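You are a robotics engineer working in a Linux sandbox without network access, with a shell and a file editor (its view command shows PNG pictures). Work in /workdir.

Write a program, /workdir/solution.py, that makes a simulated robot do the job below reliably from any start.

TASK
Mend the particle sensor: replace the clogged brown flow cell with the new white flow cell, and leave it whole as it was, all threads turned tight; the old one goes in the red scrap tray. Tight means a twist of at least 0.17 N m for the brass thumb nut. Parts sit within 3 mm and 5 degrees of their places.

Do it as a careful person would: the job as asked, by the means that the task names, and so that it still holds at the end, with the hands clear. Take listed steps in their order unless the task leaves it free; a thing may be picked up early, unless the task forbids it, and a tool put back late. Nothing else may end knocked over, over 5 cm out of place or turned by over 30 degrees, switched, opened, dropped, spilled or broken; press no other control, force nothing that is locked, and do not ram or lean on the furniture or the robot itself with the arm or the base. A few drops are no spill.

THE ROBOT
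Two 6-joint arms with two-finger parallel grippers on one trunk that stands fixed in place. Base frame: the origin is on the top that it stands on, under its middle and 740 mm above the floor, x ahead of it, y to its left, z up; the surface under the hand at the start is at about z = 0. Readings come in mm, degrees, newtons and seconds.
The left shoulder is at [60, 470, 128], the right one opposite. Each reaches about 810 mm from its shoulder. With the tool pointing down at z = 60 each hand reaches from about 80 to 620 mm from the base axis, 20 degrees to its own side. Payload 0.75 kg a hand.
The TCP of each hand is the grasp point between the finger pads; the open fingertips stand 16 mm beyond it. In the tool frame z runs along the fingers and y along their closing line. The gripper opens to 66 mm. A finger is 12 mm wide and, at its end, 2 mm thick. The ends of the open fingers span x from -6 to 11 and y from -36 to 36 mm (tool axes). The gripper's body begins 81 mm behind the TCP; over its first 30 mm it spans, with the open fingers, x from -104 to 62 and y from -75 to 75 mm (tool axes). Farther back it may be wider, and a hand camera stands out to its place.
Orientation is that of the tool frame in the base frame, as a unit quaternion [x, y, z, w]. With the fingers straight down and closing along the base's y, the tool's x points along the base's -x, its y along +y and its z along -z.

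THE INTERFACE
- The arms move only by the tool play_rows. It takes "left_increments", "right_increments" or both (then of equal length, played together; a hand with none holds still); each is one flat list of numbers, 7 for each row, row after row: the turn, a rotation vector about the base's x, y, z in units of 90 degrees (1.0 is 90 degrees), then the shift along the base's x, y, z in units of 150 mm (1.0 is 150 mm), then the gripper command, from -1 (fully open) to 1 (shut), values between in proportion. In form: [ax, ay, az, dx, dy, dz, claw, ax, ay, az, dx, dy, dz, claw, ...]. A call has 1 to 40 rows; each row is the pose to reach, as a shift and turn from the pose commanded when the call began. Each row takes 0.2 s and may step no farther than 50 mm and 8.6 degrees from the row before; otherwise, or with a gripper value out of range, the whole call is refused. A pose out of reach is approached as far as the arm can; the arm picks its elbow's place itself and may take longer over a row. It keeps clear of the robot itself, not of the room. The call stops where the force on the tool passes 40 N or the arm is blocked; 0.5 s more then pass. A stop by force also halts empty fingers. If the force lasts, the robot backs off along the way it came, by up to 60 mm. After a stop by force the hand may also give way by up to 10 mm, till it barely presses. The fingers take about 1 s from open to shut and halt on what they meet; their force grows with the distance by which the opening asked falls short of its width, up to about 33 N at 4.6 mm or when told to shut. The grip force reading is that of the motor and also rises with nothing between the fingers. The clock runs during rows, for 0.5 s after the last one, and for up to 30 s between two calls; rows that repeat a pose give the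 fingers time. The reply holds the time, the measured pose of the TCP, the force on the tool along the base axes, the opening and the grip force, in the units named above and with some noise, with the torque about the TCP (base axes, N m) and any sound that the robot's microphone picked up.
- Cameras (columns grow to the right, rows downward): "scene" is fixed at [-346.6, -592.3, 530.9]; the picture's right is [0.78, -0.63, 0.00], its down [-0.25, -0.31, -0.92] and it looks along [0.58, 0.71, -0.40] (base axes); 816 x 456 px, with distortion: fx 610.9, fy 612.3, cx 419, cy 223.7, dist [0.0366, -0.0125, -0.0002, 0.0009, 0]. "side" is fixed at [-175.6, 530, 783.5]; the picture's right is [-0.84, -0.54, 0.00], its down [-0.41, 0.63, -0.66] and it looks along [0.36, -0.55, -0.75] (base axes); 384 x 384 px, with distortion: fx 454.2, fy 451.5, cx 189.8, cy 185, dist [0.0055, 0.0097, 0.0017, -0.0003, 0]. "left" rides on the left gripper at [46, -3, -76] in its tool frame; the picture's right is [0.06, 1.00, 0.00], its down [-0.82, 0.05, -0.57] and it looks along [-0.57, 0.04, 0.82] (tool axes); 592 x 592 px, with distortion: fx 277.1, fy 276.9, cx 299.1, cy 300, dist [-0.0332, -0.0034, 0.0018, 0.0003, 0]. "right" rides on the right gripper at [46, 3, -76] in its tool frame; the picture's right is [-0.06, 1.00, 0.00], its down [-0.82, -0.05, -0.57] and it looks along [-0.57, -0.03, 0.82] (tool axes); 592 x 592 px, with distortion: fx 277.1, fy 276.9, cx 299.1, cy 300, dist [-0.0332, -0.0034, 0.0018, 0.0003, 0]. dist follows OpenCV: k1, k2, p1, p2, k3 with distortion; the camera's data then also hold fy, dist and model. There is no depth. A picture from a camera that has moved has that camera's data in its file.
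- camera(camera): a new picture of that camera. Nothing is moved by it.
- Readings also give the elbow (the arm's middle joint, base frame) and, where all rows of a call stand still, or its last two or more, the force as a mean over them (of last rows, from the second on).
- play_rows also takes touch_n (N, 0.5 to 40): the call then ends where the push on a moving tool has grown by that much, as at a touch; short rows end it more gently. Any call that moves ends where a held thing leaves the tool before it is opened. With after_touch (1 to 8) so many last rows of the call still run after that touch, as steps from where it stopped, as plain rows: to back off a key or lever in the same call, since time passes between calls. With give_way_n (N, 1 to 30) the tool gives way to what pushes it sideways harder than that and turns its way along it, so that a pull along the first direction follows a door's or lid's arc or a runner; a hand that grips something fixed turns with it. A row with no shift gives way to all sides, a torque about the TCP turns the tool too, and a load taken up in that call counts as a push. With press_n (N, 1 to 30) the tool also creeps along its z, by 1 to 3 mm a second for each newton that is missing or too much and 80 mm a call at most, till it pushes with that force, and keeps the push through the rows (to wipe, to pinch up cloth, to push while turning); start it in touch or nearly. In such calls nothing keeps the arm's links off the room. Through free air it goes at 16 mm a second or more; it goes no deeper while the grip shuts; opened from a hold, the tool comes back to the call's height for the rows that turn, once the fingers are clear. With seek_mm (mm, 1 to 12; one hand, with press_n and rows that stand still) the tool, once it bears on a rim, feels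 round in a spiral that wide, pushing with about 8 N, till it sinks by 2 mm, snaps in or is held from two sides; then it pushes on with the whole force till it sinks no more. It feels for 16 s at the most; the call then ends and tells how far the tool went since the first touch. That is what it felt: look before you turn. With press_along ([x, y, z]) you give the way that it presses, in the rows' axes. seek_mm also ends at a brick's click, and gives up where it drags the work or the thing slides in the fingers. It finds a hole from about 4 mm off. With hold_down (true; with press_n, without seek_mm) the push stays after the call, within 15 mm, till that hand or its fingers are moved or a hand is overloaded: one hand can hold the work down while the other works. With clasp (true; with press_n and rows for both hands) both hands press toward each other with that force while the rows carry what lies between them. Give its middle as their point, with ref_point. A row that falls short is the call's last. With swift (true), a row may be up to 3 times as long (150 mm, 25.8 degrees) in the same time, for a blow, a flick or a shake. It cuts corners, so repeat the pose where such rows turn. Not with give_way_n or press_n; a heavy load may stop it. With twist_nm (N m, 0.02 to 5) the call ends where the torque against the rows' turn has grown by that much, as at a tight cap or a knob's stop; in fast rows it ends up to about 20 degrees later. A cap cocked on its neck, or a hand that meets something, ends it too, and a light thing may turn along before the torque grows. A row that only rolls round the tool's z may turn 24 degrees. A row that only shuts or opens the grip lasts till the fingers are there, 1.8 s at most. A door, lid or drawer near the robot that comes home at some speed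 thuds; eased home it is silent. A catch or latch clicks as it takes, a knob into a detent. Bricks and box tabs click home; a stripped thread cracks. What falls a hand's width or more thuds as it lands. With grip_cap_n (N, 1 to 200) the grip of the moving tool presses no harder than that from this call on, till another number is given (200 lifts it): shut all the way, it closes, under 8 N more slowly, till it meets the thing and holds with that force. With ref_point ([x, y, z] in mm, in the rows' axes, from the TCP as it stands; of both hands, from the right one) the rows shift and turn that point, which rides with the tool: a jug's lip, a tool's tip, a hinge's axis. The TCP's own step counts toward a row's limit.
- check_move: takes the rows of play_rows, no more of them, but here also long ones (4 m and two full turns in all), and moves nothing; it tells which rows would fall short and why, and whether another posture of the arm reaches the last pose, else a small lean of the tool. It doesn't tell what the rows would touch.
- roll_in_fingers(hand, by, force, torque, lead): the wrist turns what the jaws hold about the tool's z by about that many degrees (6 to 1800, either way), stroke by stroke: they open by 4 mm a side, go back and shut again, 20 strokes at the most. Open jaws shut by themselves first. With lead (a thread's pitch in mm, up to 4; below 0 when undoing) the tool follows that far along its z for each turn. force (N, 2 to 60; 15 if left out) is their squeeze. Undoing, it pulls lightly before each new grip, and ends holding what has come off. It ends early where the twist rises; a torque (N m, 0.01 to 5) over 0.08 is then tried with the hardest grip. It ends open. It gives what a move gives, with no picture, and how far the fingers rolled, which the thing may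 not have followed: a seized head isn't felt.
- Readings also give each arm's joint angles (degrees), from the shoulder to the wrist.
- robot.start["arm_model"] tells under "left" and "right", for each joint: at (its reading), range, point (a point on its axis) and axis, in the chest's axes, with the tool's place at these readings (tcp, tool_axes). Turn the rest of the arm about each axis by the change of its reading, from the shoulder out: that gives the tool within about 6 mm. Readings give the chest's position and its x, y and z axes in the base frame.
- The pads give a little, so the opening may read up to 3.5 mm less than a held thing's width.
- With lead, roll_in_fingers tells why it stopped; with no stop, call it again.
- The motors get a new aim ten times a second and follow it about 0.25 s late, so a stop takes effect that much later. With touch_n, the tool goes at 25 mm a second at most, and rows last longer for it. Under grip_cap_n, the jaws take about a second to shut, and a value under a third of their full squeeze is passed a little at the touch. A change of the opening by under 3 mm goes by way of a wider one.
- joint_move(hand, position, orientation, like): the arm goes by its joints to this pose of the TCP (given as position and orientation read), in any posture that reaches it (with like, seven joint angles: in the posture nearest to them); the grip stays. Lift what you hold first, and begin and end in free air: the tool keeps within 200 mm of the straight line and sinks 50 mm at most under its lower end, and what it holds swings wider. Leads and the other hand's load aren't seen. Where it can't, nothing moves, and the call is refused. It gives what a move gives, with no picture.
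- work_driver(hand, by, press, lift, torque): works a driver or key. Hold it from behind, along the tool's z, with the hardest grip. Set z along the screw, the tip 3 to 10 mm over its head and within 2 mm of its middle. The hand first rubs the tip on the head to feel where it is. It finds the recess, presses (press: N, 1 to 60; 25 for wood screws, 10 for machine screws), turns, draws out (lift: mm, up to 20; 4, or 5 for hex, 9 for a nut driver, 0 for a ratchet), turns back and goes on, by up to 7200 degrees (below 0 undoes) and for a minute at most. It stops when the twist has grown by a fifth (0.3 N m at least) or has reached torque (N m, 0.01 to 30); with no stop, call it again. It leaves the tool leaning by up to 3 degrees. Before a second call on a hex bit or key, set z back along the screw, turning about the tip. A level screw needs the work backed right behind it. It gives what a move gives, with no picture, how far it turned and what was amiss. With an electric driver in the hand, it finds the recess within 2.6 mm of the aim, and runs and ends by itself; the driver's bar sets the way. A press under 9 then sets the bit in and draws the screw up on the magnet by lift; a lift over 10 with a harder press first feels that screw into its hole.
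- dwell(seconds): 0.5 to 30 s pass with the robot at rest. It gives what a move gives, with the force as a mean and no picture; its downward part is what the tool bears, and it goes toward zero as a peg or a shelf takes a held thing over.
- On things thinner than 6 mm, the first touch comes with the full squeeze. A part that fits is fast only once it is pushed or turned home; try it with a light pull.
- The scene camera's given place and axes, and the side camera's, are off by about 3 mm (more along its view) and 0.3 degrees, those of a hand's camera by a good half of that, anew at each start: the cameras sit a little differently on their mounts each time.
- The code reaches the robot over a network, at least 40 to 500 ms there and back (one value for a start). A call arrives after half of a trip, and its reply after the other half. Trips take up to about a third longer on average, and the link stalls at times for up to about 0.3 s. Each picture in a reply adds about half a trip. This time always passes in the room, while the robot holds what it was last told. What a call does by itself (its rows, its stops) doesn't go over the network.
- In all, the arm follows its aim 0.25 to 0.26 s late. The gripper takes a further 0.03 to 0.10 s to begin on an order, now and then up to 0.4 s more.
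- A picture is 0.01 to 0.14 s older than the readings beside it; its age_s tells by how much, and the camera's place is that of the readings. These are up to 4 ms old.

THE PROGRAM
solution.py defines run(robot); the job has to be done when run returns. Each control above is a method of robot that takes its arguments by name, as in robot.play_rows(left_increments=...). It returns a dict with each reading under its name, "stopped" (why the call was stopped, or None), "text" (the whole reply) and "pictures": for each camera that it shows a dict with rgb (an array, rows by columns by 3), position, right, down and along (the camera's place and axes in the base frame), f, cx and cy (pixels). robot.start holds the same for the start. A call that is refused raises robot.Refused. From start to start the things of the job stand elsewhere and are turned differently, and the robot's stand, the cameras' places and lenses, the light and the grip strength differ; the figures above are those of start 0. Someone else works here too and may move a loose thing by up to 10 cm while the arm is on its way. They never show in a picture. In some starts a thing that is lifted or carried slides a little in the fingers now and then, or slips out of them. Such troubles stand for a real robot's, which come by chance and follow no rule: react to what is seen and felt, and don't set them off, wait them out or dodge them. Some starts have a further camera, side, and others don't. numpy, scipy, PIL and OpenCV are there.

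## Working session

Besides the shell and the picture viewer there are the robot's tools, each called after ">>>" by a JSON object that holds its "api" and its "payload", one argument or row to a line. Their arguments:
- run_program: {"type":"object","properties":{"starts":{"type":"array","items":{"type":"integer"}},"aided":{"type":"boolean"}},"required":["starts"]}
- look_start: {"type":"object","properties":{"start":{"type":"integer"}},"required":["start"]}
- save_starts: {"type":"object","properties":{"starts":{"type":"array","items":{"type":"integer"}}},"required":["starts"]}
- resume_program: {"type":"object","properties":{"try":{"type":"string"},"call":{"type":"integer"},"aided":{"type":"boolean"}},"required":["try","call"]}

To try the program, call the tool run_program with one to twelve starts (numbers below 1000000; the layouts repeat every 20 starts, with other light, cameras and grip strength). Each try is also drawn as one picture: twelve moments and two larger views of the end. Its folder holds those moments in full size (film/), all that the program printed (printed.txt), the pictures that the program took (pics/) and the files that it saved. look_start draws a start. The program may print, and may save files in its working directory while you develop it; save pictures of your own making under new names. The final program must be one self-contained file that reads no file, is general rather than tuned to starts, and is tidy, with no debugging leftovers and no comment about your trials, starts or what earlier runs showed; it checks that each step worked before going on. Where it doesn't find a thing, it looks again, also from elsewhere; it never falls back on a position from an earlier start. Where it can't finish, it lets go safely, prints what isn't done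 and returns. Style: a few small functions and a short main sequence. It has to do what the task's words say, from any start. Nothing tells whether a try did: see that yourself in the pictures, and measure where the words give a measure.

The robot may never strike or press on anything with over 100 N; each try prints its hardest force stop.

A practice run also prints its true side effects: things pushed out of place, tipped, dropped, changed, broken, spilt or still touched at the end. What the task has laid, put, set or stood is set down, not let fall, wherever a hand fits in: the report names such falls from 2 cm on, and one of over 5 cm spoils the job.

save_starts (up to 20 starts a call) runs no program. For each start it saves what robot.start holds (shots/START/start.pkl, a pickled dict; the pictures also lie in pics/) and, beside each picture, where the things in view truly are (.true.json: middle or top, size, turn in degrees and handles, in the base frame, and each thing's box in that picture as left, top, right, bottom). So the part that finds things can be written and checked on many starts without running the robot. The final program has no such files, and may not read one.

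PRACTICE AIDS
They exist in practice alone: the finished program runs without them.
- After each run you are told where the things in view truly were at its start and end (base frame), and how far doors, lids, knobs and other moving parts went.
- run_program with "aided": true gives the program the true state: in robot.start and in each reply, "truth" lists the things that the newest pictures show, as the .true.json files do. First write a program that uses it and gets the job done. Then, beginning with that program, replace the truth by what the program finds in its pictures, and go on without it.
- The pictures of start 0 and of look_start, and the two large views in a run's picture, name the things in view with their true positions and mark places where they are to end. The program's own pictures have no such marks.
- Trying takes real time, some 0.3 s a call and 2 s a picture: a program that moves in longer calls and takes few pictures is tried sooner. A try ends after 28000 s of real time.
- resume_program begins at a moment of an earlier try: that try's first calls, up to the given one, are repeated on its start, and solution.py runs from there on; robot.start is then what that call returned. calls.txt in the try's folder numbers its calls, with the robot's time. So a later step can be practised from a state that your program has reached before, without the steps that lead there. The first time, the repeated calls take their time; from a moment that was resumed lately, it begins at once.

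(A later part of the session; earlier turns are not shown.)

```bash
cd /workdir && ls && wc -l head.txt vis.py kin.py arm.py things.py job.py trace.txt && cat drops.json && cat build.py
```

```text
__pycache__
arm.py
build.py
dev.py
drops.json
e1.py
exp0.py
head.txt
job.py
kin.py
lk.py
mont.py
old
pics
resume.json
runs
shots
solution.py
start0
summ.py
sv.py
sv2.py
t1.py
t10.py
t11.py
t12.py
t13.py
t14.py
t15.py
t16.py
t17.py
t18.py
t19.py
t2.py
t20.py
t21.py
t22.py
t23.py
t24.py
t25.py
t26.py
t27.py
t28.py
t29.py
t3.py
t30.py
t31.py
t32.py
t33.py
t34.py
t35.py
t36.py
t37.py
t38.py
t4.py
t5.py
t6.py
t7.py
t8.py
t9.py
things.py
trace.txt
v
vis.py
xp.py
   10 head.txt
  311 vis.py
   74 kin.py
  236 arm.py
  249 things.py
  675 job.py
  122 trace.txt
 1677 total
{"2": {"0": 20, "4": 26, "5": 21}, "3": {"1": 19, "3": 22, "5": 27}, "4": {"2": 26, "4": 24, "8": 23}, "5": {"3": 26, "5": 14, "6": 22}, "6": {"4": 17, "5": 27, "7": 26}, "7": {"0": 24, "5": 17, "9": 21}, "8": {"1": 20, "4": 20, "6": 24}, "9": {"3": 24, "5": 21, "8": 26}, "10": {"4": 25, "6": 20, "7": 19}, "11": {"2": 27, "5": 26, "9": 15}, "12": {"4": 20, "5": 23, "8": 15}, "13": {"3": 30, "5": 27, "6": 21}}"""python3 build.py [dev] : joins the modules into solution.py"""
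import re,sys
body=[]
for m in ('vis','kin','arm','things','job'):
    body.append(re.sub(r'^(from|import) .*\n','',open(f'/workdir/{m}.py').read(),flags=re.M).strip('\n'))
head=open('/workdir/head.txt').read()
s=head+'\n\n'+'\n\n\n'.join(body)+'\n'
if len(sys.argv)>1: s+='\n'+open('/workdir/trace.txt').read()
open('/workdir/solution.py','w').write(s)
compile(s,'solution.py','exec'); print(len(s.split('\n')),'lines')
```

```bash
cd /workdir && cat head.txt vis.py kin.py
```

```text
"""Replace the particle sensor's flow cell."""
import copy
import functools
import itertools

import cv2
import numpy as np
from scipy import ndimage
from scipy.optimize import least_squares
from scipy.spatial.transform import Rotation as Rot
import numpy as np
import cv2
import copy
import functools
from scipy.spatial.transform import Rotation as Rot


def frame(p=(0, 0, 0), turn=(0, 0, 0)):
    """4x4 pose from a position (mm) and a rotation vector (degrees)."""
    T = np.eye(4)
    T[:3, :3] = Rot.from_rotvec(turn, degrees=True).as_matrix()
    T[:3, 3] = p
    return T


def inv(T):
    U = np.eye(4)
    U[:3, :3] = T[:3, :3].T
    U[:3, 3] = -U[:3, :3] @ T[:3, 3]
    return U


def apply(T, X):
    return np.asarray(X, float) @ T[:3, :3].T + T[:3, 3]


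def nudged(T, d):
    """T shifted by d[:3] and turned by d[3:] about its own origin, in the outer axes."""
    U = frame(T[:3, 3] + d[:3], d[3:])
    U[:3, :3] = U[:3, :3] @ T[:3, :3]
    return U


def moved(T, shift):
    return frame(shift) @ T


def gap_between(A, B):
    """The nudge that takes pose B to pose A."""
    return np.r_[A[:3, 3] - B[:3, 3], Rot.from_matrix(A[:3, :3] @ B[:3, :3].T).as_rotvec(degrees=True)]


def lattice(*axes):
    return np.stack(np.meshgrid(*axes, indexing="ij"), -1).reshape(-1, len(axes)).astype(float)


class Box:
    def __init__(self, x, y, z, weight=1.0):
        self.lo, self.hi = np.array([x, y, z], float).T
        self.points, self.weight = lattice(*np.linspace(self.lo, self.hi, 3).T), weight

    def edges(self, eye, step):
        """Points, directions and weights of the edges that face the eye."""
        out, ends = [], (self.lo, self.hi)
        for a in range(3):
            b, c = (a + 1) % 3, (a + 2) % 3
            for i in (0, 1):
                for j in (0, 1):
                    over = [(eye[b] - ends[i][b]) * (2 * i - 1), (eye[c] - ends[j][c]) * (2 * j - 1)]
                    if max(over) <= 0:
                        continue
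                    n = max(2, int((self.hi[a] - self.lo[a]) / step))
                    P = np.zeros((n, 3))
                    P[:, a] = np.linspace(self.lo[a], self.hi[a], 2 * n + 1)[1::2]
                    P[:, b], P[:, c] = ends[i][b], ends[j][c]
                    far2 = ((P - eye) ** 2).sum(1)
                    widths = [over[0] * (self.hi[c] - self.lo[c]) / far2, over[1] * (self.hi[b] - self.lo[b]) / far2]
                    thin = np.zeros(n, bool)
                    for w in widths:
                        thin |= (w > 0) & (w < 0.011)
                    crease = min(over) > 0
                    w = np.where(thin, 0.0 if crease else 0.4, 0.6 if crease else 1.0)
                    out.append(np.c_[P, np.tile(np.eye(3)[a], (n, 1)), w * self.weight])
        return np.vstack(out) if out else np.zeros((0, 7))

    def hides(self, eye, X):
        D = X - eye
        D[np.abs(D) < 1e-9] = 1e-9
        t0, t1 = (self.lo + 0.15 - eye) / D, (self.hi - 0.15 - eye) / D
        near, far = np.minimum(t0, t1).max(1), np.maximum(t0, t1).min(1)
        return (near < far) & (near < 1) & (far > 0)


class Ring:
    """A circle drawn on a face; unless turned, it looks up."""

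    def __init__(self, centre, radius, turn=(0, 0, 0), weight=1.0):
        self.T, self.r, self.weight = frame(centre, turn), radius, weight
        self.points = self.round(radius / 3.9)[:, :3]
        self.lo, self.hi = self.points.min(0), self.points.max(0)

    def round(self, step):
        n = max(12, int(2 * np.pi * self.r / step))
        a = np.arange(n) * 2 * np.pi / n
        u, along = np.c_[np.cos(a), np.sin(a), 0 * a], np.c_[-np.sin(a), np.cos(a), 0 * a]
        return np.c_[apply(self.T, self.r * u), along @ self.T[:3, :3].T, np.full(n, self.weight)]

    def edges(self, eye, step):
        sight = eye - self.T[:3, 3]
        return self.round(step) if sight @ self.T[:3, 2] > 0.15 * np.linalg.norm(sight) else np.zeros((0, 7))

    def hides(self, eye, X):
        return np.zeros(len(X), bool)


class Rod:
    """An upright cylinder."""

    def __init__(self, x, y, radius, z, weight=1.0):
        self.c, self.r, self.z, self.weight = np.array([x, y], float), radius, z, weight
        self.lo, self.hi = np.r_[self.c - radius, z[0]], np.r_[self.c + radius, z[1]]
        self.ends = [Ring((x, y, height), radius, weight=weight) for height in z]
        self.points = np.vstack([end.points for end in self.ends])

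    def edges(self, eye, step):
        out, d = [], eye[:2] - self.c
        for end, open_to_eye in zip(self.ends, (eye[2] < self.z[0], eye[2] > self.z[1])):
            E = end.round(step)
            if not open_to_eye:
                E = E[((eye[:2] - E[:, :2]) * (E[:, :2] - self.c)).sum(1) > 0] * [1, 1, 1, 1, 1, 1, 0.5]
            out.append(E)
        if np.hypot(*d) > self.r:
            zs = np.arange(self.z[0] + step / 2, self.z[1], step)
            for side in (-1, 1):
                b = np.arctan2(d[1], d[0]) + side * np.arccos(self.r / np.hypot(*d))
                p = self.c + self.r * np.array([np.cos(b), np.sin(b)])
                out.append(np.c_[np.tile(p, (len(zs), 1)), zs, np.tile([0, 0, 1, self.weight], (len(zs), 1))])
        return np.vstack(out)

    def hides(self, eye, X):
        D = X - eye
        D[np.abs(D) < 1e-9] = 1e-9
        t0, t1 = (self.z[0] + 0.15 - eye[2]) / D[:, 2], (self.z[1] - 0.15 - eye[2]) / D[:, 2]
        near, far = np.clip(np.minimum(t0, t1), 0, 1), np.clip(np.maximum(t0, t1), 0, 1)
        o = eye[:2] - self.c
        t = np.clip(-(D[:, :2] @ o) / (D[:, :2] ** 2).sum(1), near, far)
        return (near < far) & (np.linalg.norm(o + t[:, None] * D[:, :2], axis=1) < self.r - 0.15)


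class View:
    """A picture with its camera's pose and the pixels that the fingers leave free."""

    def __init__(self, pic):
        self.rgb = np.asarray(pic["rgb"])
        self.img = cv2.GaussianBlur(self.rgb.astype(np.float32) ** 2 / 255, (0, 0), 0.6)
        self.f = np.array([pic["f"], pic.get("fy", pic["f"])], float)
        self.c = np.array([pic["cx"], pic["cy"]], float)
        self.dist = np.array(pic.get("dist", np.zeros(5)), float)
        self.T = frame(pic["position"])
        self.T[:3, :3] = Rot.from_matrix(np.array([pic["right"], pic["down"], pic["along"]]).T).as_matrix()
        self.free = np.ones(self.rgb.shape[:2], np.uint8)

    def shrunk(self, scale):
        small = copy.copy(self)
        small.img, small.free = (cv2.resize(a, None, None, scale, scale, cv2.INTER_AREA) for a in (self.img, self.free))
        small.f, small.c = self.f * scale, (self.c + 0.5) * scale - 0.5
        return small

    def project(self, X):
        Y = (np.atleast_2d(X) - self.T[:3, 3]) @ self.T[:3, :3]
        x, y = (Y[:, :2] / np.maximum(Y[:, 2:], 1e-3)).T
        k1, k2, p1, p2, k3 = self.dist
        r2 = np.minimum(x * x + y * y, 3.5)
        g = 1 + r2 * (k1 + r2 * (k2 + r2 * k3))
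        xy = np.clip(x * y, -2, 2)
        uv = np.c_[x * g + 2 * p1 * xy + p2 * (r2 + 2 * np.minimum(x * x, r2)),
                   y * g + 2 * p2 * xy + p1 * (r2 + 2 * np.minimum(y * y, r2))]
        return np.clip(uv * self.f + self.c, -5e3, 5e3)

    def rays(self, uv):
        K = np.array([[self.f[0], 0, self.c[0]], [0, self.f[1], self.c[1]], [0, 0, 1]])
        n = cv2.undistortPoints(np.array(uv, float).reshape(-1, 1, 2), K, self.dist).reshape(-1, 2)
        return np.c_[n, np.ones(len(n))] @ self.T[:3, :3].T

    def on_level(self, uv, z):
        d = self.rays(uv)
        return self.T[:3, 3] + d * ((z - self.T[2, 3]) / d[:, 2])[:, None]

    def sees(self, uv, margin=3):
        h, w = self.free.shape
        ok = (uv >= margin).all(1) & (uv[:, 0] < w - 1 - margin) & (uv[:, 1] < h - 1 - margin)
        ok[ok] = self.free[np.rint(uv[ok, 1]).astype(int), np.rint(uv[ok, 0]).astype(int)] > 0
        return ok

    def sample(self, uv):
        uv = np.asarray(uv, np.float32)
        return cv2.remap(self.img, uv[..., 0], uv[..., 1], cv2.INTER_CUBIC, borderMode=cv2.BORDER_REPLICATE)


def visible_edges(view, shape, T, others=(), pixels=4.0):
    """Edge samples (point, direction, weight; in the shape's frame) that the view can see."""
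    eye = apply(inv(T), view.T[:3, 3])
    step = pixels * np.linalg.norm(eye - np.clip(eye, [-30, -30, 0], [30, 30, 60])) / view.f[0]
    E = np.vstack([s.edges(eye, step) for s in shape])
    E = E[(E[:, 6] > 0) & view.sees(view.project(apply(T, E[:, :3])))]
    E[:, 6] *= np.linalg.norm(np.cross(E[:, :3] - eye, E[:, 3:6]), axis=1) / np.linalg.norm(E[:, :3] - eye, axis=1)
    for solids, U in [(shape, T), *others]:
        back = inv(U)
        for s in solids:
            E = E[~s.hides(apply(back, view.T[:3, 3]), apply(back @ T, E[:, :3]))]
    return E


def edge_pixels(view, E, T):
    """Where the samples fall in the picture, and the normals of their edges there."""
    uv = view.project(apply(T, E[:, :3]))
    t = view.project(apply(T, E[:, :3] + 0.2 * E[:, 3:6])) - uv
    t /= np.linalg.norm(t, axis=1, keepdims=True) + 1e-9
    return uv, np.c_[-t[:, 1], t[:, 0]]


def find_edges(view, uv, normal, reach):
    """For each sample, the offset along its normal of the likeliest colour step, and its strength."""
    s = np.arange(-reach - 1.5, reach + 1.6, 0.5)
    along = np.c_[normal[:, 1], -normal[:, 0]]
    line = uv[:, None] + s[None, :, None] * normal[:, None]
    profile = sum(view.sample(line + k * along[:, None]) for k in (-1.2, 0, 1.2)) / 3
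    g = np.linalg.norm(profile[:, 2:] - profile[:, :-2], axis=2)
    s, least = s[2:-2], np.sqrt(np.clip(profile[:, 2:-2].max(2), 16, 100)) / 2
    a, b, c = g[:, :-2], g[:, 1:-1], g[:, 2:]
    score = np.where((b >= a) & (b > c) & (b > least), np.sqrt(b) * np.exp(-0.7 * (s / reach) ** 2), 0)
    i, k = np.arange(len(uv)), score.argmax(1)
    a, b, c = a[i, k], b[i, k], c[i, k]
    return s[k] + 0.25 * (a - c) / np.minimum(a - 2 * b + c, -1e-6), np.where(score[i, k] > 0, b, 0)


def fit_pose(view, shape, T, spread, others=(), reaches=(6, 4, 2.5, 2), prior=None):
    """Lay the shape's edges on the picture's, from pose T on. spread: doubt about the prior (6 sigmas or a
    covariance). Gives the pose, the share of edges found, and the covariance."""
    spread = np.asarray(spread, float)
    firm = np.linalg.inv(np.diag(spread ** 2) if spread.ndim == 1 else spread)
    prior = T if prior is None else prior
    for reach in reaches:
        E = visible_edges(view, shape, T, others)
        if len(E) < 12:
            return T, 0.0, np.linalg.inv(firm)
        uv, normal = edge_pixels(view, E, T)
        off, strength = find_edges(view, uv, normal, reach)
        goal = uv + off[:, None] * normal
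        trust = E[:, 6] * np.minimum(strength / 25, 1)
        J = np.stack([((view.project(apply(nudged(T, 0.01 * d), E[:, :3])) - uv) * normal).sum(1) / 0.01
                      for d in np.eye(6)], 1)
        for width in np.linspace(0.5 * reach, 0.25 * reach, 5):
            miss = ((goal - view.project(apply(T, E[:, :3]))) * normal).sum(1)
            w = trust / (1 + (miss / width) ** 2) ** 2
            H = J.T @ (J * w[:, None]) + firm
            T = nudged(T, np.linalg.solve(H, J.T @ (w * miss) + firm @ gap_between(prior, T)))
    found = (strength > 0) & (np.abs(miss) < max(1.0, 0.45 * view.f[0] / np.linalg.norm((T - view.T)[:3, 3])))
    return T, float(E[found, 6].sum() / E[:, 6].sum()), np.linalg.inv(H)


def fit_jointly(views, shape, T, others):
    """Fit a pose to one picture after another. Gives the pose and each picture's share of edges found."""
    cov, shares = np.diag([8.0] * 3 + [12.0] * 3) ** 2, []
    for view in views:
        T, share, cov = fit_pose(view, shape, T, cov + np.eye(6), others, (5, 3, 2))
        shares.append(share)
    return T, shares


@functools.lru_cache(maxsize=3)
def edge_maps(view):
    """How strong an edge lies near each pixel, for eight directions of its normal."""
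    gx, gy = (cv2.Sobel(view.img, cv2.CV_32F, i, 1 - i, scale=1 / 8) for i in (1, 0))
    xx, xy, yy = (gx * gx).sum(2), (gx * gy).sum(2), (gy * gy).sum(2)
    size, angle = np.sqrt(xx + yy), 0.5 * np.arctan2(2 * xy, xx - yy)
    size = np.clip((size - 3) / 12, 0, 1) * view.free
    return np.stack([cv2.GaussianBlur(size * np.cos(angle - k * np.pi / 8) ** 16, (0, 0), 1.3) for k in range(8)])


def slide_scores(view, shape, T, slide, others):
    """How well the shape's edges meet the picture's when they are slid down and across by these numbers of
    pixels; and the middle of those edges."""
    maps, E = edge_maps(view), visible_edges(view, shape, T, others, pixels=7)
    if len(E) < 8:
        return np.zeros((len(slide), len(slide))), None
    uv, normal = edge_pixels(view, E, T)
    k = np.rint(np.arctan2(normal[:, 1], normal[:, 0]) * 8 / np.pi).astype(int) % 8
    u, v = (np.clip(np.rint(uv[:, i, None]).astype(int) + slide, 0, maps.shape[2 - i] - 1) for i in (0, 1))
    return np.tensordot(E[:, 6], maps[k[:, None, None], v[:, :, None], u[:, None, :]], 1) / E[:, 6].sum(), uv.mean(0)


def search_pose(view, shape, guesses, pixels, others=(), keep=4, height=None):
    """The best poses among the guesses, each slid across the picture by up to so many pixels: swung about
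    the camera, or else shifted level at the given height."""
    found, poses, slide = [], [], np.arange(-pixels, pixels + 1, 2)
    for T in guesses:
        score, middle = slide_scores(view, shape, T, slide, others)
        j, i = np.unravel_index(score.argmax(), score.shape)
        if middle is not None:
            found.append((score[j, i], T, [middle, middle + (slide[i], slide[j])]))
    for _, T, ends in sorted(found, key=lambda f: -f[0])[:keep]:
        if height is None:
            a, b = (d / np.linalg.norm(d) for d in view.rays(ends))
            poses.append(frame(view.T[:3, 3], np.degrees(np.cross(a, b))) @ moved(T, -view.T[:3, 3]))
        else:
            a, b = view.on_level(ends, height)
            poses.append(moved(T, b - a))
    return poses


def search_jointly(views, shape, guesses, place, others, keep):
    """The best poses among the guesses at a place, each shifted in space so as to suit all the pictures."""
    slide, shifts = np.arange(-20, 21, 2), lattice(range(-12, 13, 2), range(-12, 13, 2), range(-18, 13, 2))
    cells = [np.clip(np.rint((view.project(place + shifts) - view.project(place)) / 2).astype(int) + 10, 0, 20).T
             for view in views]
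    found = []
    for T in guesses:
        score = sum(slide_scores(view, shape, T, slide, others)[0][v, u] for view, (u, v) in zip(views, cells))
        found.append((score.max(), moved(T, shifts[score.argmax()])))
    return [T for _, T in sorted(found, key=lambda f: -f[0])[:keep]]
from vis import *
USED = [0, 1, 3, 4, 5, 6]


class Chain:
    """Kinematics of one arm, from the model that the robot hands over."""

    def __init__(self, model, chest):
        self.at = np.array(model["at"])[USED]
        self.points = np.array(model["point"])[USED] + chest
        self.axes = np.array(model["axis"])[USED]
        self.axes /= np.linalg.norm(self.axes, axis=1, keepdims=True)
        self.limits = np.array(model["range"])[USED]
        self.home = frame(np.array(model["tcp"]) + chest)
        self.home[:3, :3] = Rot.from_matrix(np.array(model["tool_axes"]).T).as_matrix()
        self.spin = np.sign(self.axes[5] @ self.home[:3, 2])

    def solve(self, q):
        """Tool pose, Jacobian (per degree) and joint places at the angles q."""
        turns = Rot.from_rotvec(self.axes * (q - self.at)[:, None], degrees=True).as_matrix()
        T, axes, points = np.eye(4), np.zeros((6, 3)), np.zeros((6, 3))
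        for i in range(6):
            axes[i], points[i] = T[:3, :3] @ self.axes[i], apply(T, self.points[i])
            step = np.eye(4)
            step[:3, :3], step[:3, 3] = turns[i], self.points[i] - turns[i] @ self.points[i]
            T = T @ step
        T = T @ self.home
        return T, np.r_[np.radians(np.cross(axes, T[:3, 3] - points).T), axes.T], points

    def pose(self, q):
        return self.solve(q)[0]

    def angles(self, T, q):
        """Joint angles in the posture of q that give the pose T, or None."""
        x = self.pose(q)[:3, :3].T @ T[:3, 0]
        q = q + np.r_[np.zeros(5), self.spin * np.degrees(np.arctan2(x[1], x[0]))]
        for _ in range(25):
            now, J, _ = self.solve(q)
            miss = gap_between(T, now)
            if np.abs(miss).max() < 0.01:
                return np.r_[q[:5], (q[5] + 180) % 360 - 180]
            step = np.linalg.solve(J.T @ J + 1e-4 * np.eye(6), J.T @ miss)
            q = q + step / max(1, np.abs(step).max() / 20)
        return None

    def margin(self, q):
        """Degrees left to the nearest end of a joint's range."""
        return min((q - self.limits[:, 0]).min(), (self.limits[:, 1] - q).min())

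    def load(self, q):
        """Gravity's pull on each joint, in N m, for rough link masses."""
        T, J, points = self.solve(q)
        weights = [(1, (points[1] + points[2]) / 2, 0.8), (2, (points[2] + points[4]) / 2, 0.7),
                   (5, apply(T, [-10, 0, -115]), 0.75)]
        out = np.zeros(6)
        for last, place, kg in weights:
            arm = np.cross(place - points[:last + 1], [0, 0, -9.81e-3 * kg])
            out[:last + 1] += (arm * J[3:, :last + 1].T).sum(1)
        return out


def read_pose(reply, hand):
    T = frame(reply[hand + "_position"])
    T[:3, :3] = Rot.from_quat(reply[hand + "_orientation"]).as_matrix()
    return T


def read_angles(chain, reply, hand):
    """The joint readings, sharpened by the finer reading of the tool's place."""
    q = np.array(reply[hand + "_joint angles"], float)[USED]
    T, J, _ = chain.solve(q)
    w = 1 / np.array([0.1] * 3 + [0.06] * 3) ** 2
    return q + np.linalg.solve(J.T @ (J * w[:, None]) + np.eye(6) / 0.04 ** 2,
                               J.T @ (w * gap_between(read_pose(reply, hand), T)))
```

```bash
cd /workdir && cat arm.py
```

```text
from kin import *
from scipy.optimize import least_squares

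OPEN = 66.0
FINGER = np.array([(6.6, 0, 18.6), (6.6, 2, 18.9), (19.6, 19.75, -36), (30, 19.75, -50.8), (30, 80, -50.8),
                   (-23.5, 80, -66.7), (-23.5, 9, -66.7), (-31, 8, -51), (-3.5, 0, 18.5)])


class Trouble(Exception):
    """A step didn't work out."""


def downward(p, yaw=0.0, lean=0.0):
    """Tool pose with the fingers down; at yaw 0 they close along y and the camera looks toward x.
    With a lean, the fingers point toward where the camera looks."""
    return frame(p, (0, 0, yaw)) @ frame(turn=(0, 180 - lean, 0))


def heading(T):
    """The yaw of a tool or a thing."""
    return np.degrees(np.arctan2(-T[0, 1], T[1, 1]))


class Arm:
    """One arm, steered by true poses in the sensor's frame.

    Its errors are learnt from pictures of the sensor: six joint offsets, three joints' sag under load,
    the camera's seat on the hand, and the sensor's pose in the base frame."""

    DOUBT = np.r_[[2.5] * 6, 0.1, 0.3, 0.1, [1.7] * 3, [0.25] * 3, 60, 60, 0.5, 0.05, 0.05, 5.0]

    def __init__(self, robot, hand):
        start = robot.start
        self.robot, self.hand, self.side = robot, hand, 1 if hand == "left" else -1
        self.chain = Chain(start["arm_model"][hand], np.array(start["chest position"]))
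        self.mount = inv(self.chain.home) @ View(start["pictures"][hand]).T
        self.usual = 0.2 * np.eye(21)[7]
        self.errors = self.usual.copy()
        self.sightings, self.lag, self.opening = [], np.zeros((2, 6)), OPEN
        self.part = self.hold = self.width = self.bench = self.stop = None
        self.busy = False
        self.take(start)
        self.aim = self.chain.pose(self.q)

    def take(self, reply):
        self.reply = reply
        self.q = read_angles(self.chain, reply, self.hand)
        self.gap, self.push = reply[self.hand + "_finger_gap"], reply[self.hand + "_ft_force"][2]

    def base(self, errors=None):
        """The base frame, as seen from the sensor."""
        errors = self.errors if errors is None else errors
        return inv(frame(errors[15:18], errors[18:]))

    def bend(self, load, errors):
        d = errors[:6].copy()
        d[[1, 2, 4]] += errors[6:9] * load[[1, 2, 4]]
        return d

    def tool(self, q=None):
        """Where the tool truly is at these joint readings."""
        q = self.q if q is None else q
        return self.base() @ self.chain.pose(q + self.bend(self.chain.load(q), self.errors))

    def eye(self):
        """The camera's pose in the tool's frame."""
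        return nudged(self.mount, self.errors[9:15])

    def readings_for(self, T, q=None):
        """The joint readings at which the tool truly has this pose, or None if it is out of reach."""
        true = self.chain.angles(inv(self.base()) @ T, self.chain.at if q is None else q)
        if true is None:
            return None
        q = true - self.bend(self.chain.load(true - self.errors[:6]), self.errors)
        return q if min(self.chain.margin(q), self.chain.margin(true)) > 0 else None

    def effort(self, T, things=()):
        """What a pose costs the arm: little with the elbow bent and the wrist unwound; inf at a joint's end,
        with the hand too flat, or where the forearm comes near one of the things."""
        near = np.linalg.norm(T[:3, 3] - apply(self.base(), self.chain.points[1])) < 720
        q = self.readings_for(T) if near and T[2, 2] < -0.55 else None
        if q is None or self.chain.margin(q) < 4 or q[2] < 20 or abs(q[5]) > 160:
            return np.inf
        forearm = apply(self.base(), np.linspace(*self.chain.solve(q)[2][[2, 4]], 12))
        if any(thing.clearance(forearm) < 45 for thing in things):
            return np.inf
        return max(0, 55 - q[2]) / 15 + abs(q[5]) / 400

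    def expect(self, T):
        """Take the sensor to stand at T, as this arm has reckoned so far."""
        T = inv(self.base()) @ T
        self.usual[[15, 16, 20]] = self.errors[[15, 16, 20]] = *T[:2, 3], heading(T)

    def sighted(self, view, T, cov):
        """Learn from a picture in which the sensor seemed to lie at T."""
        view.T = inv(T) @ view.T
        lever = np.eye(6)
        lever[:3, 3:] = -np.radians(np.cross(np.eye(3), (view.T @ inv(self.eye()))[:3, 3]))
        cov = lever @ cov @ lever.T + np.diag([0.3] * 3 + [0.07] * 3) ** 2
        self.sightings.append((view.q, self.chain.load(view.q), view.T, np.linalg.inv(np.linalg.cholesky(cov))))

        def misses(errors):
            base, unmount = self.base(errors), inv(nudged(self.mount, errors[9:15]))
            return np.concatenate([(errors - self.usual) / self.DOUBT] + [
                weight @ gap_between(camera @ unmount, base @ self.chain.pose(q + self.bend(load, errors)))
                for q, load, camera, weight in self.sightings])
        self.errors = least_squares(misses, self.errors, loss="soft_l1", f_scale=2, x_scale=self.DOUBT,
                                    max_nfev=12 if len(self.sightings) < 7 else 3).x

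    def look(self):
        view = View(self.robot.camera(camera=self.hand)["pictures"][self.hand])
        view.q = self.q
        self.place_view(view)
        for side in (-1, 1):
            corners = (FINGER + [0, self.gap / 2, 0]) * [1, side, 1]
            outline = np.vstack([np.linspace(a, b, 8) for a, b in zip(corners, np.roll(corners, -1, 0))])
            uv = np.rint(view.project(apply(self.tool(), outline))).astype(np.int32)
            cv2.fillPoly(view.free, [uv], 0)
            cv2.polylines(view.free, [uv], True, 0, 9)
        return view

    def place_view(self, view):
        view.T = self.tool(view.q) @ self.eye()
        return view

    def trail(self, q, way=0):
        """How far each joint's command has to lead it to move it that way (-1, 1) or to leave it at rest (0)."""
        load = abs(self.chain.load(q)[1])
        middle = np.array([0, -0.17 * load, -0.5, 0, 0, 0]) + self.lag[0]
        return middle + way * (np.array([0.2, 0.14 * load, 0.33, 0.13, 0.17, 0.17]) + self.lag[1])

    def play(self, aims, **options):
        """Command these poses, one for each row. False if the call was stopped."""
        for first in range(0, len(aims), 40):
            rows = []
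            for T in aims[first:first + 40]:
                d = gap_between(T, self.aim)
                rows += [*d[3:] / 90, *d[:3] / 150, 1 - 2 * self.opening / OPEN]
            self.take(self.robot.play_rows(**{self.hand + "_increments": [float(r) for r in rows]}, **options))
            self.aim = T
            self.stop = self.reply["stopped"]
            if self.stop:
                self.settle()
            if self.part and self.gap < self.width - 5:
                raise Trouble(f"the {self.part.name} slipped from the fingers")
            if self.stop:
                return False
        return True

    def path(self, goal, step):
        """Joint readings along the straight way to a pose, eased at both ends."""
        end, here = self.readings_for(goal, self.q), self.tool()[:3, 3]
        if end is None:
            raise Trouble(f"the {self.hand} arm can't reach {goal[:3, 3].round()}")
        coarse = [self.chain.pose(q) for q in np.linspace(self.q, end, 7)]
        turn = 6 * max(np.linalg.norm(gap_between(A, B)[3:]) for A, B in zip(coarse, coarse[1:]))
        n = int(np.ceil(1.57 * max(np.linalg.norm(goal[:3, 3] - here) / step, turn / min(7.5, step), 0.1)))
        out = []
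        for t in (1 - np.cos(np.linspace(0, np.pi, n + 1)[1:])) / 2:
            q = self.q + t * (end - self.q)
            T = self.tool(q)
            T[:3, 3] = here + t * (goal[:3, 3] - here)
            straight = self.readings_for(T, q)
            out.append(q if straight is None else straight)
        return out

    def follow(self, path, free=True, least=0.03, **options):
        """Lead the joints along a path. In free air, learn from where they end and take the strain off."""
        at, way, aims = self.q, np.zeros(6), [self.aim]
        for q in path:
            moves = np.abs(q - at) > least
            way, at = np.where(moves, np.sign(q - at), way), np.where(moves, q, at)
            d = gap_between(self.chain.pose(at + self.trail(q, way)), aims[-1])
            n = int(max(np.linalg.norm(d[:3]) / 48, np.linalg.norm(d[3:]) / 8.3)) + 1
            aims += [nudged(aims[-1], d * (k + 1) / n) for k in range(n)]
        done = self.play(aims[1:] + aims[-1:] * 3 + [self.chain.pose(at + self.trail(at))] * free, **options)
        if done and free and np.abs(at - self.q).max() < 1.5:
            short = np.clip(at - self.q, -0.4, 0.4) * np.abs(way)
            self.lag += [0.45 * short, 0.35 * short * way]
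            self.lag[1] = np.clip(self.lag[1], -0.1, 0.3)
        return done

    def off(self, goal):
        return np.abs(gap_between(goal, self.tool()) * [1, 1, 0.4, 1, 1, 1.5]).max()

    def go(self, goal, step=35.0, within=None):
        """Move through free air; with within, go on correcting till that near (mm, degrees)."""
        path = self.path(goal, step)
        done = self.follow(path)
        for _ in range(6 if within else 0):
            if not done or self.off(goal) < within or self.push > 15:
                break
            done = self.follow(path[-1:], least=np.array([0.04, 0.15, 0.06, 0.08, 0.08, 0.12]))
        if not done or self.off(goal) > 10:
            raise Trouble(f"the {self.hand} arm didn't get to {goal[:3, 3].round()}: {self.stop}")

    def draw(self, mm):
        """Go straight up, in short steps so that a part that catches isn't wrenched."""
        start = self.tool()
        for rise in np.linspace(0, mm, int(mm / 7) + 2)[1:]:
            self.follow(self.path(moved(start, (0, 0, rise)), 35)[-1:], free=False)
            if start[2, 3] + rise - self.tool()[2, 3] > 9:
                self.relax()
                raise Trouble(f"the {self.hand} hand is held back")

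    def relax(self):
        """Stop pushing."""
        self.play([self.chain.pose(self.q + self.trail(self.q))] * 2)

    def seek(self):
        """Feel round for the hole that the held part rests beside."""
        lower = self.chain.pose(self.readings_for(moved(self.tool(), (0, 0, -10)), self.q))
        down = (lower - self.chain.pose(self.q))[:3, 3]
        self.relax()
        if self.play([self.aim] * 2, press_n=8, seek_mm=3, press_along=(down / np.linalg.norm(down)).tolist()):
            self.settle()

    def settle(self):
        """Command the present pose afresh."""
        self.aim = self.chain.pose(self.q + self.trail(self.q))
        self.take(self.robot.joint_move(hand=self.hand, position=self.aim[:3, 3].tolist(),
                                        orientation=Rot.from_matrix(self.aim[:3, :3]).as_quat().tolist(),
                                        like=np.insert(self.q, 2, 0).tolist()))

    def grip(self, opening):
        self.opening = opening
        self.play([self.aim] * 2)

    def wound(self):
        """The wrist's angle, clockwise as seen from behind the fingers."""
        return self.q[5] * self.chain.spin

    def roll(self, degrees, step=23.5, **options):
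        n = int(abs(degrees) / step) + 1
        aims = [self.aim @ frame(turn=(0, 0, degrees * k / n)) for k in range(1, n + 1)]
        return self.play(aims + aims[-1:], **options)
```

```bash
cd /workdir && cat things.py
```

```text
from arm import *
from scipy import ndimage

# Least and greatest log(red / green), log(blue / green) and log brightness, measured against the bench.
COLOURS = {"blue": ((-3, 0.2, -1.3), (-0.14, 3, 2)), "red": ((0.6, -1.2, -1.3), (4, 0.3, 2)),
           "white": ((0.025, -0.25, -0.7), (0.18, -0.06, 2)), "brass": ((0.14, -4, -1.3), (0.55, -0.45, 2)),
           "brown": ((0.2, -1.3, -1.3), (0.6, -0.22, 2))}


def tints(rgb):
    """Per pixel: log(red / green), log(blue / green) and log brightness."""
    logs = np.log(cv2.GaussianBlur(rgb.astype(np.float32), (0, 0), 0.8) + 8)
    return np.dstack([logs[..., 0] - logs[..., 1], logs[..., 2] - logs[..., 1], logs.max(2)])


def bench_tint(view):
    """The commonest pale tint in the half of a picture that looks down."""
    pixels = tints(view.rgb[:260:4, ::4]).reshape(-1, 3)
    return np.median(pixels[(np.abs(pixels[:, :2]).max(1) < 0.25) & (pixels[:, 2] > 4.3)], 0)


class Thing:
    """Something on the bench. Its frame lies in the middle of its foot; face is the pose and the half sizes
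    of the side by which it is recognised, and yaws are the ways it is looked for."""

    def __init__(self, name, shape, colour=None, face=None, pose=None, yaws=(0,)):
        self.name, self.shape, self.colour, self.face, self.pose, self.yaws = name, shape, colour, face, pose, yaws
        self.outline = np.vstack([s.points for s in shape])

    def distance(self, X):
        """From each point to the thing."""
        Y = apply(inv(self.pose), X)
        return np.min([np.linalg.norm(Y - np.clip(Y, s.lo, s.hi), axis=-1) for s in self.shape], 0)

    def clearance(self, points, enough=60):
        """From the nearest of the points to the thing, as far as it matters."""
        Y = apply(inv(self.pose), points)
        near = ((Y > self.outline.min(0) - enough) & (Y < self.outline.max(0) + enough)).all(1)
        return min(enough, self.distance(points[near]).min()) if near.any() else enough

    def probes(self):
        """Points on its face, and points round about it."""
        T, half = self.face[0], np.array(self.face[1], float)
        inner, outer = half - np.minimum(0.5 * half, 10), half + 12
        steps = [np.linspace(-1, 1, 2 + int(np.sqrt(h) / 2)) for h in half]
        on, about = lattice(*steps, [0]), lattice(*(np.linspace(-1, 1, len(s) + 1) for s in steps), [0])
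        about = about[np.abs(about).max(1) > 0.99]
        return apply(T, on * np.r_[inner, 0]), apply(T, about * np.r_[outer, 0])


def colour_votes(view, colour, others):
    """Per pixel: 1 where the colour shows, 0 where another does, and -1 where it is too dark or too bright to
    tell, or where the fingers or other known things are in the way."""
    tint = tints(view.rgb) - view.bench
    match = ((tint > COLOURS[colour][0]) & (tint < COLOURS[colour][1])).all(2).astype(np.uint8)
    match = cv2.morphologyEx(match, cv2.MORPH_OPEN, np.ones((3, 3)))
    free = view.free * (match | (tint[..., 2] > -1) & (view.rgb[..., 1] < 250))
    for other in others:
        X = apply(other.pose, other.outline)
        X = X[(X - view.T[:3, 3]) @ view.T[:3, 2] > 5]
        if len(X) > 2:
            cv2.fillConvexPoly(free, cv2.convexHull(np.rint(view.project(X)).astype(np.int32)), 0)
    return np.pad(np.where(free > 0, match, -1).astype(np.int8), 1, constant_values=-1)


def count_votes(views, maps, X, screens=()):
    """For each point: in how many pictures it has the colour, and in how many it can be seen at all."""
    hits = votes = 0
    for view, colours in zip(views, maps):
        u, v = np.clip(np.rint(view.project(X.reshape(-1, 3))).astype(int) + 1, 0, np.array(colours.shape[::-1]) - 1).T
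        seen = colours[v, u].reshape(X.shape[:-1])
        for shape, T in screens:
            seen[np.any([s.hides(apply(inv(T), view.T[:3, 3]), apply(inv(T), X)) for s in shape], 0)] = -1
        hits, votes = hits + (seen > 0), votes + (seen >= 0)
    return hits, votes


def likeness(thing, views, maps, spots):
    """For each spot (x, y, yaw): how far the thing's colour covers its face there and not the surroundings."""
    inner, outer = thing.probes()
    points, n, scores = np.vstack([inner, outer]), len(inner), []
    for some in np.array_split(spots, 1 + len(spots) // 2000):
        flat = (points[:, :2] @ [1, 1j]) * np.exp(1j * np.radians(some[:, 2:])) + some[:, :2] @ [[1], [1j]]
        hits, votes = count_votes(views, maps, np.stack(np.broadcast_arrays(flat.real, flat.imag, points[:, 2]), -1))
        scores.append(hits[:, :n].sum(1) / (votes[:, :n].sum(1) + n / 4) - hits[:, n:].sum(1) / (votes[:, n:].sum(1) + 1))
    return np.concatenate(scores)


def scan(thing, views, others, area):
    """Likely poses of a thing in an area (x0, x1, y0, y1), going by its colour; the best comes first."""
    half = np.array(thing.face[1], float)
    step, turn = 2 * np.sqrt(half.min()), thing.yaws[1] - thing.yaws[0] if len(thing.yaws) > 1 else 0
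    spots = lattice(np.arange(*area[:2], step), np.arange(*area[2:], step), thing.yaws)
    finer = lattice(*(np.unique(np.linspace(-s, s, 7)) for s in (step, step, turn)))
    maps = [colour_votes(view, thing.colour, others) for view in views]
    score = likeness(thing, views, maps, spots)
    for _ in range(4):
        spot = spots[score.argmax()]
        for scale in (3, 2, 1, 1) if half.min() > 100 else (1, 0.5):
            near = spot + scale * finer
            fine = likeness(thing, views, maps, near)
            spot = near[fine.argmax()]
        if fine.max() < 0.35:
            return
        x, y, yaw = spot
        yield frame((x, y, 0), (0, 0, yaw))
        score[np.hypot(spots[:, 0] - x, spots[:, 1] - y) < half.max() + 12] = -1


def lumps(part, views, others, screens, area, step=6):
    """The middles of the lumps in space that have the part's colour in the pictures; the likeliest comes first."""
    maps = [colour_votes(view, part.colour, [t for t in others if t.colour == part.colour]) for view in views]
    axes = np.arange(*area[:2], step), np.arange(*area[2:], step), np.arange(step / 2, 130, step)
    X = lattice(*axes)
    hits, votes = count_votes(views, maps, X)
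    likely = hits > 1
    hits[likely], votes[likely] = count_votes(views, maps, X[likely], screens)
    solid = (hits > 1) & (hits > 0.55 * votes)
    labels = ndimage.label(solid.reshape([len(a) for a in axes]))[0].ravel()
    bulk = np.bincount(labels)[1:] * step ** 3 / part.size.prod()
    firm = np.bincount(labels, hits)[1:] / np.bincount(labels)[1:]
    score = np.log(firm) - np.abs(np.log(bulk)) / 2
    return [np.average(X[labels == k + 1], 0, hits[labels == k + 1] ** 2) for k in np.argsort(-score) if bulk[k] > 0.1]


def flat_face(z, half):
    return frame((0, 0, z)), half


def on_bench(T, z):
    """The pose stood upright with its foot at height z."""
    return frame((*T[:2, 3], z), (0, 0, heading(T)))


def upright(T):
    return T[2, 2] > 0.996


def level(T):
    """Whether a side is up, whichever it is."""
    return np.abs(T[2, :3]).max() > 0.996


def squared(T):
    """The pose with a slight tilt taken out, whichever side is up."""
    k = np.abs(T[2, :3]).argmax()
    axis = T[:3, k] * np.sign(T[2, k])
    return nudged(T, np.r_[0, 0, 0, np.degrees(np.cross(axis, (0, 0, 1)))]) if level(T) else T


class Part(Thing):
    """A thing that gets handled. Its proper holds (tool poses in its frame, each with a cost) are across its x,
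    so far above its foot. It meets its guides when it is entry above its seat."""

    def __init__(self, name, shape, colour, grip_height, entry, seat, symmetry=360):
        super().__init__(name, shape, colour, pose=seat)
        self.grip_height, self.entry, self.seat, self.symmetry = grip_height, entry, seat, symmetry
        self.size, self.centre = shape[0].hi - shape[0].lo, (shape[0].hi + shape[0].lo) / 2
        self.round, self.flat = isinstance(shape[0], Rod), self.size[2] < self.size[0]
        ways = lattice(range(0, 360, 45), [0]) if self.round else lattice((90, -90), (0, 20, -20))
        self.holds = [(abs(lean) / 12, downward((0, 0, grip_height), yaw, lean)) for yaw, lean in ways]
        self.held, self.strokes, self.failed = None, 7, []

    def middle(self):
        return apply(self.pose, self.centre)

    def lay(self, T):
        """Take it to lie at T, or as near to that as the bench allows."""
        T = T if self.seated(T) else squared(T)
        self.pose = moved(T, (0, 0, max(0, -1 - self.lowest(T))))

    def lowest(self, T):
        return apply(T, self.outline)[:, 2].min()

    def attitudes(self):
        """Poses about its middle for all the ways in which it can stand, lean or lie."""
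        tilts, spins = (range(0, 181, 15), [0]) if self.round else (range(0, 106, 15), range(0, 180, 15))
        turns = [(way, tilt, spin) for tilt in tilts for spin in spins
                 for way in np.linspace(0, 360, 1 + int(23 * np.sin(np.radians(tilt))), endpoint=False)]
        return [frame(turn=turn) @ frame(-self.centre)
                for turn in Rot.from_euler("ZYZ", turns, degrees=True).as_rotvec(degrees=True)]

    def width(self, hold):
        return np.ptp(self.outline @ hold[:3, 1])

    def opening(self, hold):
        return min(OPEN, self.width(hold) + (18 if self.proper(hold) else 12))

    def proper(self, hold):
        return any(np.allclose(hold, h) for _, h in self.holds)

    def makeshifts(self, T):
        """Further holds, each with a cost, for when it has fallen or is hemmed in at T."""
        faces = np.vstack([sign * U[:3, :3].T for U in self.alike(T) for sign in (1, -1)])
        long, holds = T[:3, self.size.argmax()] * self.size.max() / 4, []
        for x, y, z in np.unique(faces[np.abs(faces[:, 2]) < 0.65].round(6), axis=0):
            across = frame(turn=(0, 0, np.degrees(np.arctan2(-x, y)))) @ frame(turn=(np.degrees(np.arcsin(z)), 0, 0))
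            for lean, aside in lattice((0, 20, -20, 45, -45), [0] if self.round else (0, 1, -1)):
                tool = moved(across @ downward((0, 0, 0), 0, lean) @ frame((0, 0, -12)), apply(T, self.centre) + aside * long)
                tips = apply(tool, lattice((-6, 11), [0], [16]))[:, 2].min()
                hold = inv(T) @ moved(tool, (0, 0, max(0, self.lowest(T) + 3.5 - tips)))
                if self.width(hold) < 60 and abs(aside * long @ (x, y, z)) < 1:
                    holds.append((4 + abs(lean) / 20 + 3 * abs(z) + 2 * abs(aside), hold))
        return holds

    def rests(self):
        """Ways to set it on level ground, each with a cost: upright, or else as near to that as it can be turned."""
        turns = [(0, 90, 0), (0, -90, 0)] + [(90, 0, 0), (-90, 0, 0)] * bool(self.size[1] < 30) + [(180, 0, 0)] * self.round
        turned = [frame(turn=turn) @ frame(-self.centre) for turn in turns if not upright(self.pose)]
        return [(0, np.eye(4))] + [(9 * (1 - T[2, 2]), moved(T, (0, 0, -self.lowest(T)))) for T in turned]

    def alike(self, T):
        return [T @ frame(turn=(0, 0, yaw)) for yaw in range(0, 360, self.symmetry)]

    def likeliest(self, T):
        """Of the poses that look the same as T, the one that is most upright and least turned."""
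        turns = [(0, 0, 0), (0, 0, 180)] + [(180, 0, 0), (0, 180, 0)] * bool(self.flat and not self.round)
        poses = [T @ frame(self.centre, turn) @ frame(-self.centre) for turn in turns]
        return max(poses, key=lambda U: 9 * U[2, 2] + (self.pose is not None and U[:3, 1] @ self.pose[:3, 1]))

    def seated(self, T=None):
        T = self.pose if T is None else T
        return upright(T) and np.hypot(*(T - self.seat)[:2, 3]) < 5 and abs((T - self.seat)[2, 3]) < self.entry + 4


def on_sensor(T):
    return T is not None and (np.abs(T[:2, 3]) < (30, 95)).all()


PLINTH = [Box((-54.1, 54.1), (-119.2, 119.2), (0, 8)), Box((-31.65, 31.65), (-95.6, 95.6), (8, 30))]
CLOSED = PLINTH + [Box((-27.8, 27.8), (-90, 90), (30, 88))] + [
    rod for y in (-74, 74) for rod in (Rod(0, y, 11.6, (88, 102.7), 0.1), Ring((0, y, 102.7), 3.5, weight=0.5))]
OPENED = PLINTH + [solid for s in (-1, 1) for solid in (
    Box((-13.64, 13.64), sorted((s * 19.4, s * 41.55)), (54.1, 54.2)),
    Box((-13.3, 13.3), sorted((s * 19.7, s * 41.2)), (30, 54), 0),
    Rod(0, s * 30, 2.45, (54.2, 80), 0.3), Rod(0, s * 74, 2.8, (34, 96), 0.2))]
HOOD = [Box((-27.9, 27.9), (-90, 90), (0, 58))] + [Ring((0, y, 58), 4) for y in (-74, 74)]
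BAR = [Box((-13.85, 13.85), (-40.85, 40.85), (0, 10.3))] + [
    Ring((0, y, z), r, (flip, 0, 0)) for z, flip in ((10.3, 0), (0, 180)) for y, r in ((-30, 3.07), (0, 4.3), (30, 3.07))]
CELL = [Box((-9.75, 9.75), (-11.77, 11.77), (0, 50.1)), Rod(0, 0, 3, (50.1, 62), 0.5)]
WINDOWS = [ring for s in (-1, 1) for ring in (Ring((0, s * 12, 27), 7, (-s * 90, 0, 0), 2),
                                              Ring((s * 10, 0, 27), 7, (0, s * 90, 0), 2))]
NUT = [Rod(0, 0, 11.9, (5, 15)), Rod(0, 0, 7.5, (0, 5)), Ring((0, 0, 15), 3.5), Ring((0, 0, 0), 3.5, (180, 0, 0))]
TRAY = [Box((-50, 50), (-65, 65), (0, 4))] + [wall for s in (-1, 1) for wall in (
    Box(sorted((s * 47, s * 50)), (-65, 65), (4, 28)), Box((-50, 50), sorted((s * 62, s * 65)), (4, 28)))]
LEAFLET = [Box((0.51 * z + 5, 193), (-210, 210), (z, z + 19)) for z in np.arange(0, 265, 19)]
LEAFLET_FACE = frame((67.4, 0, 132.3), (0, -63, 0)), (148.5, 210)
MAST = [Box((-48, 48), (-48, 48), (0, 48)), Box((-38, 38), (-38, 38), (48, 115)), Box((-90, 15), (-20, 20), (115, 300))]
ARM_FOOT = [Box((-200, 110), (-110, 110), (0, 25)), Box((-180, 75), (-75, 75), (25, 200))]
```

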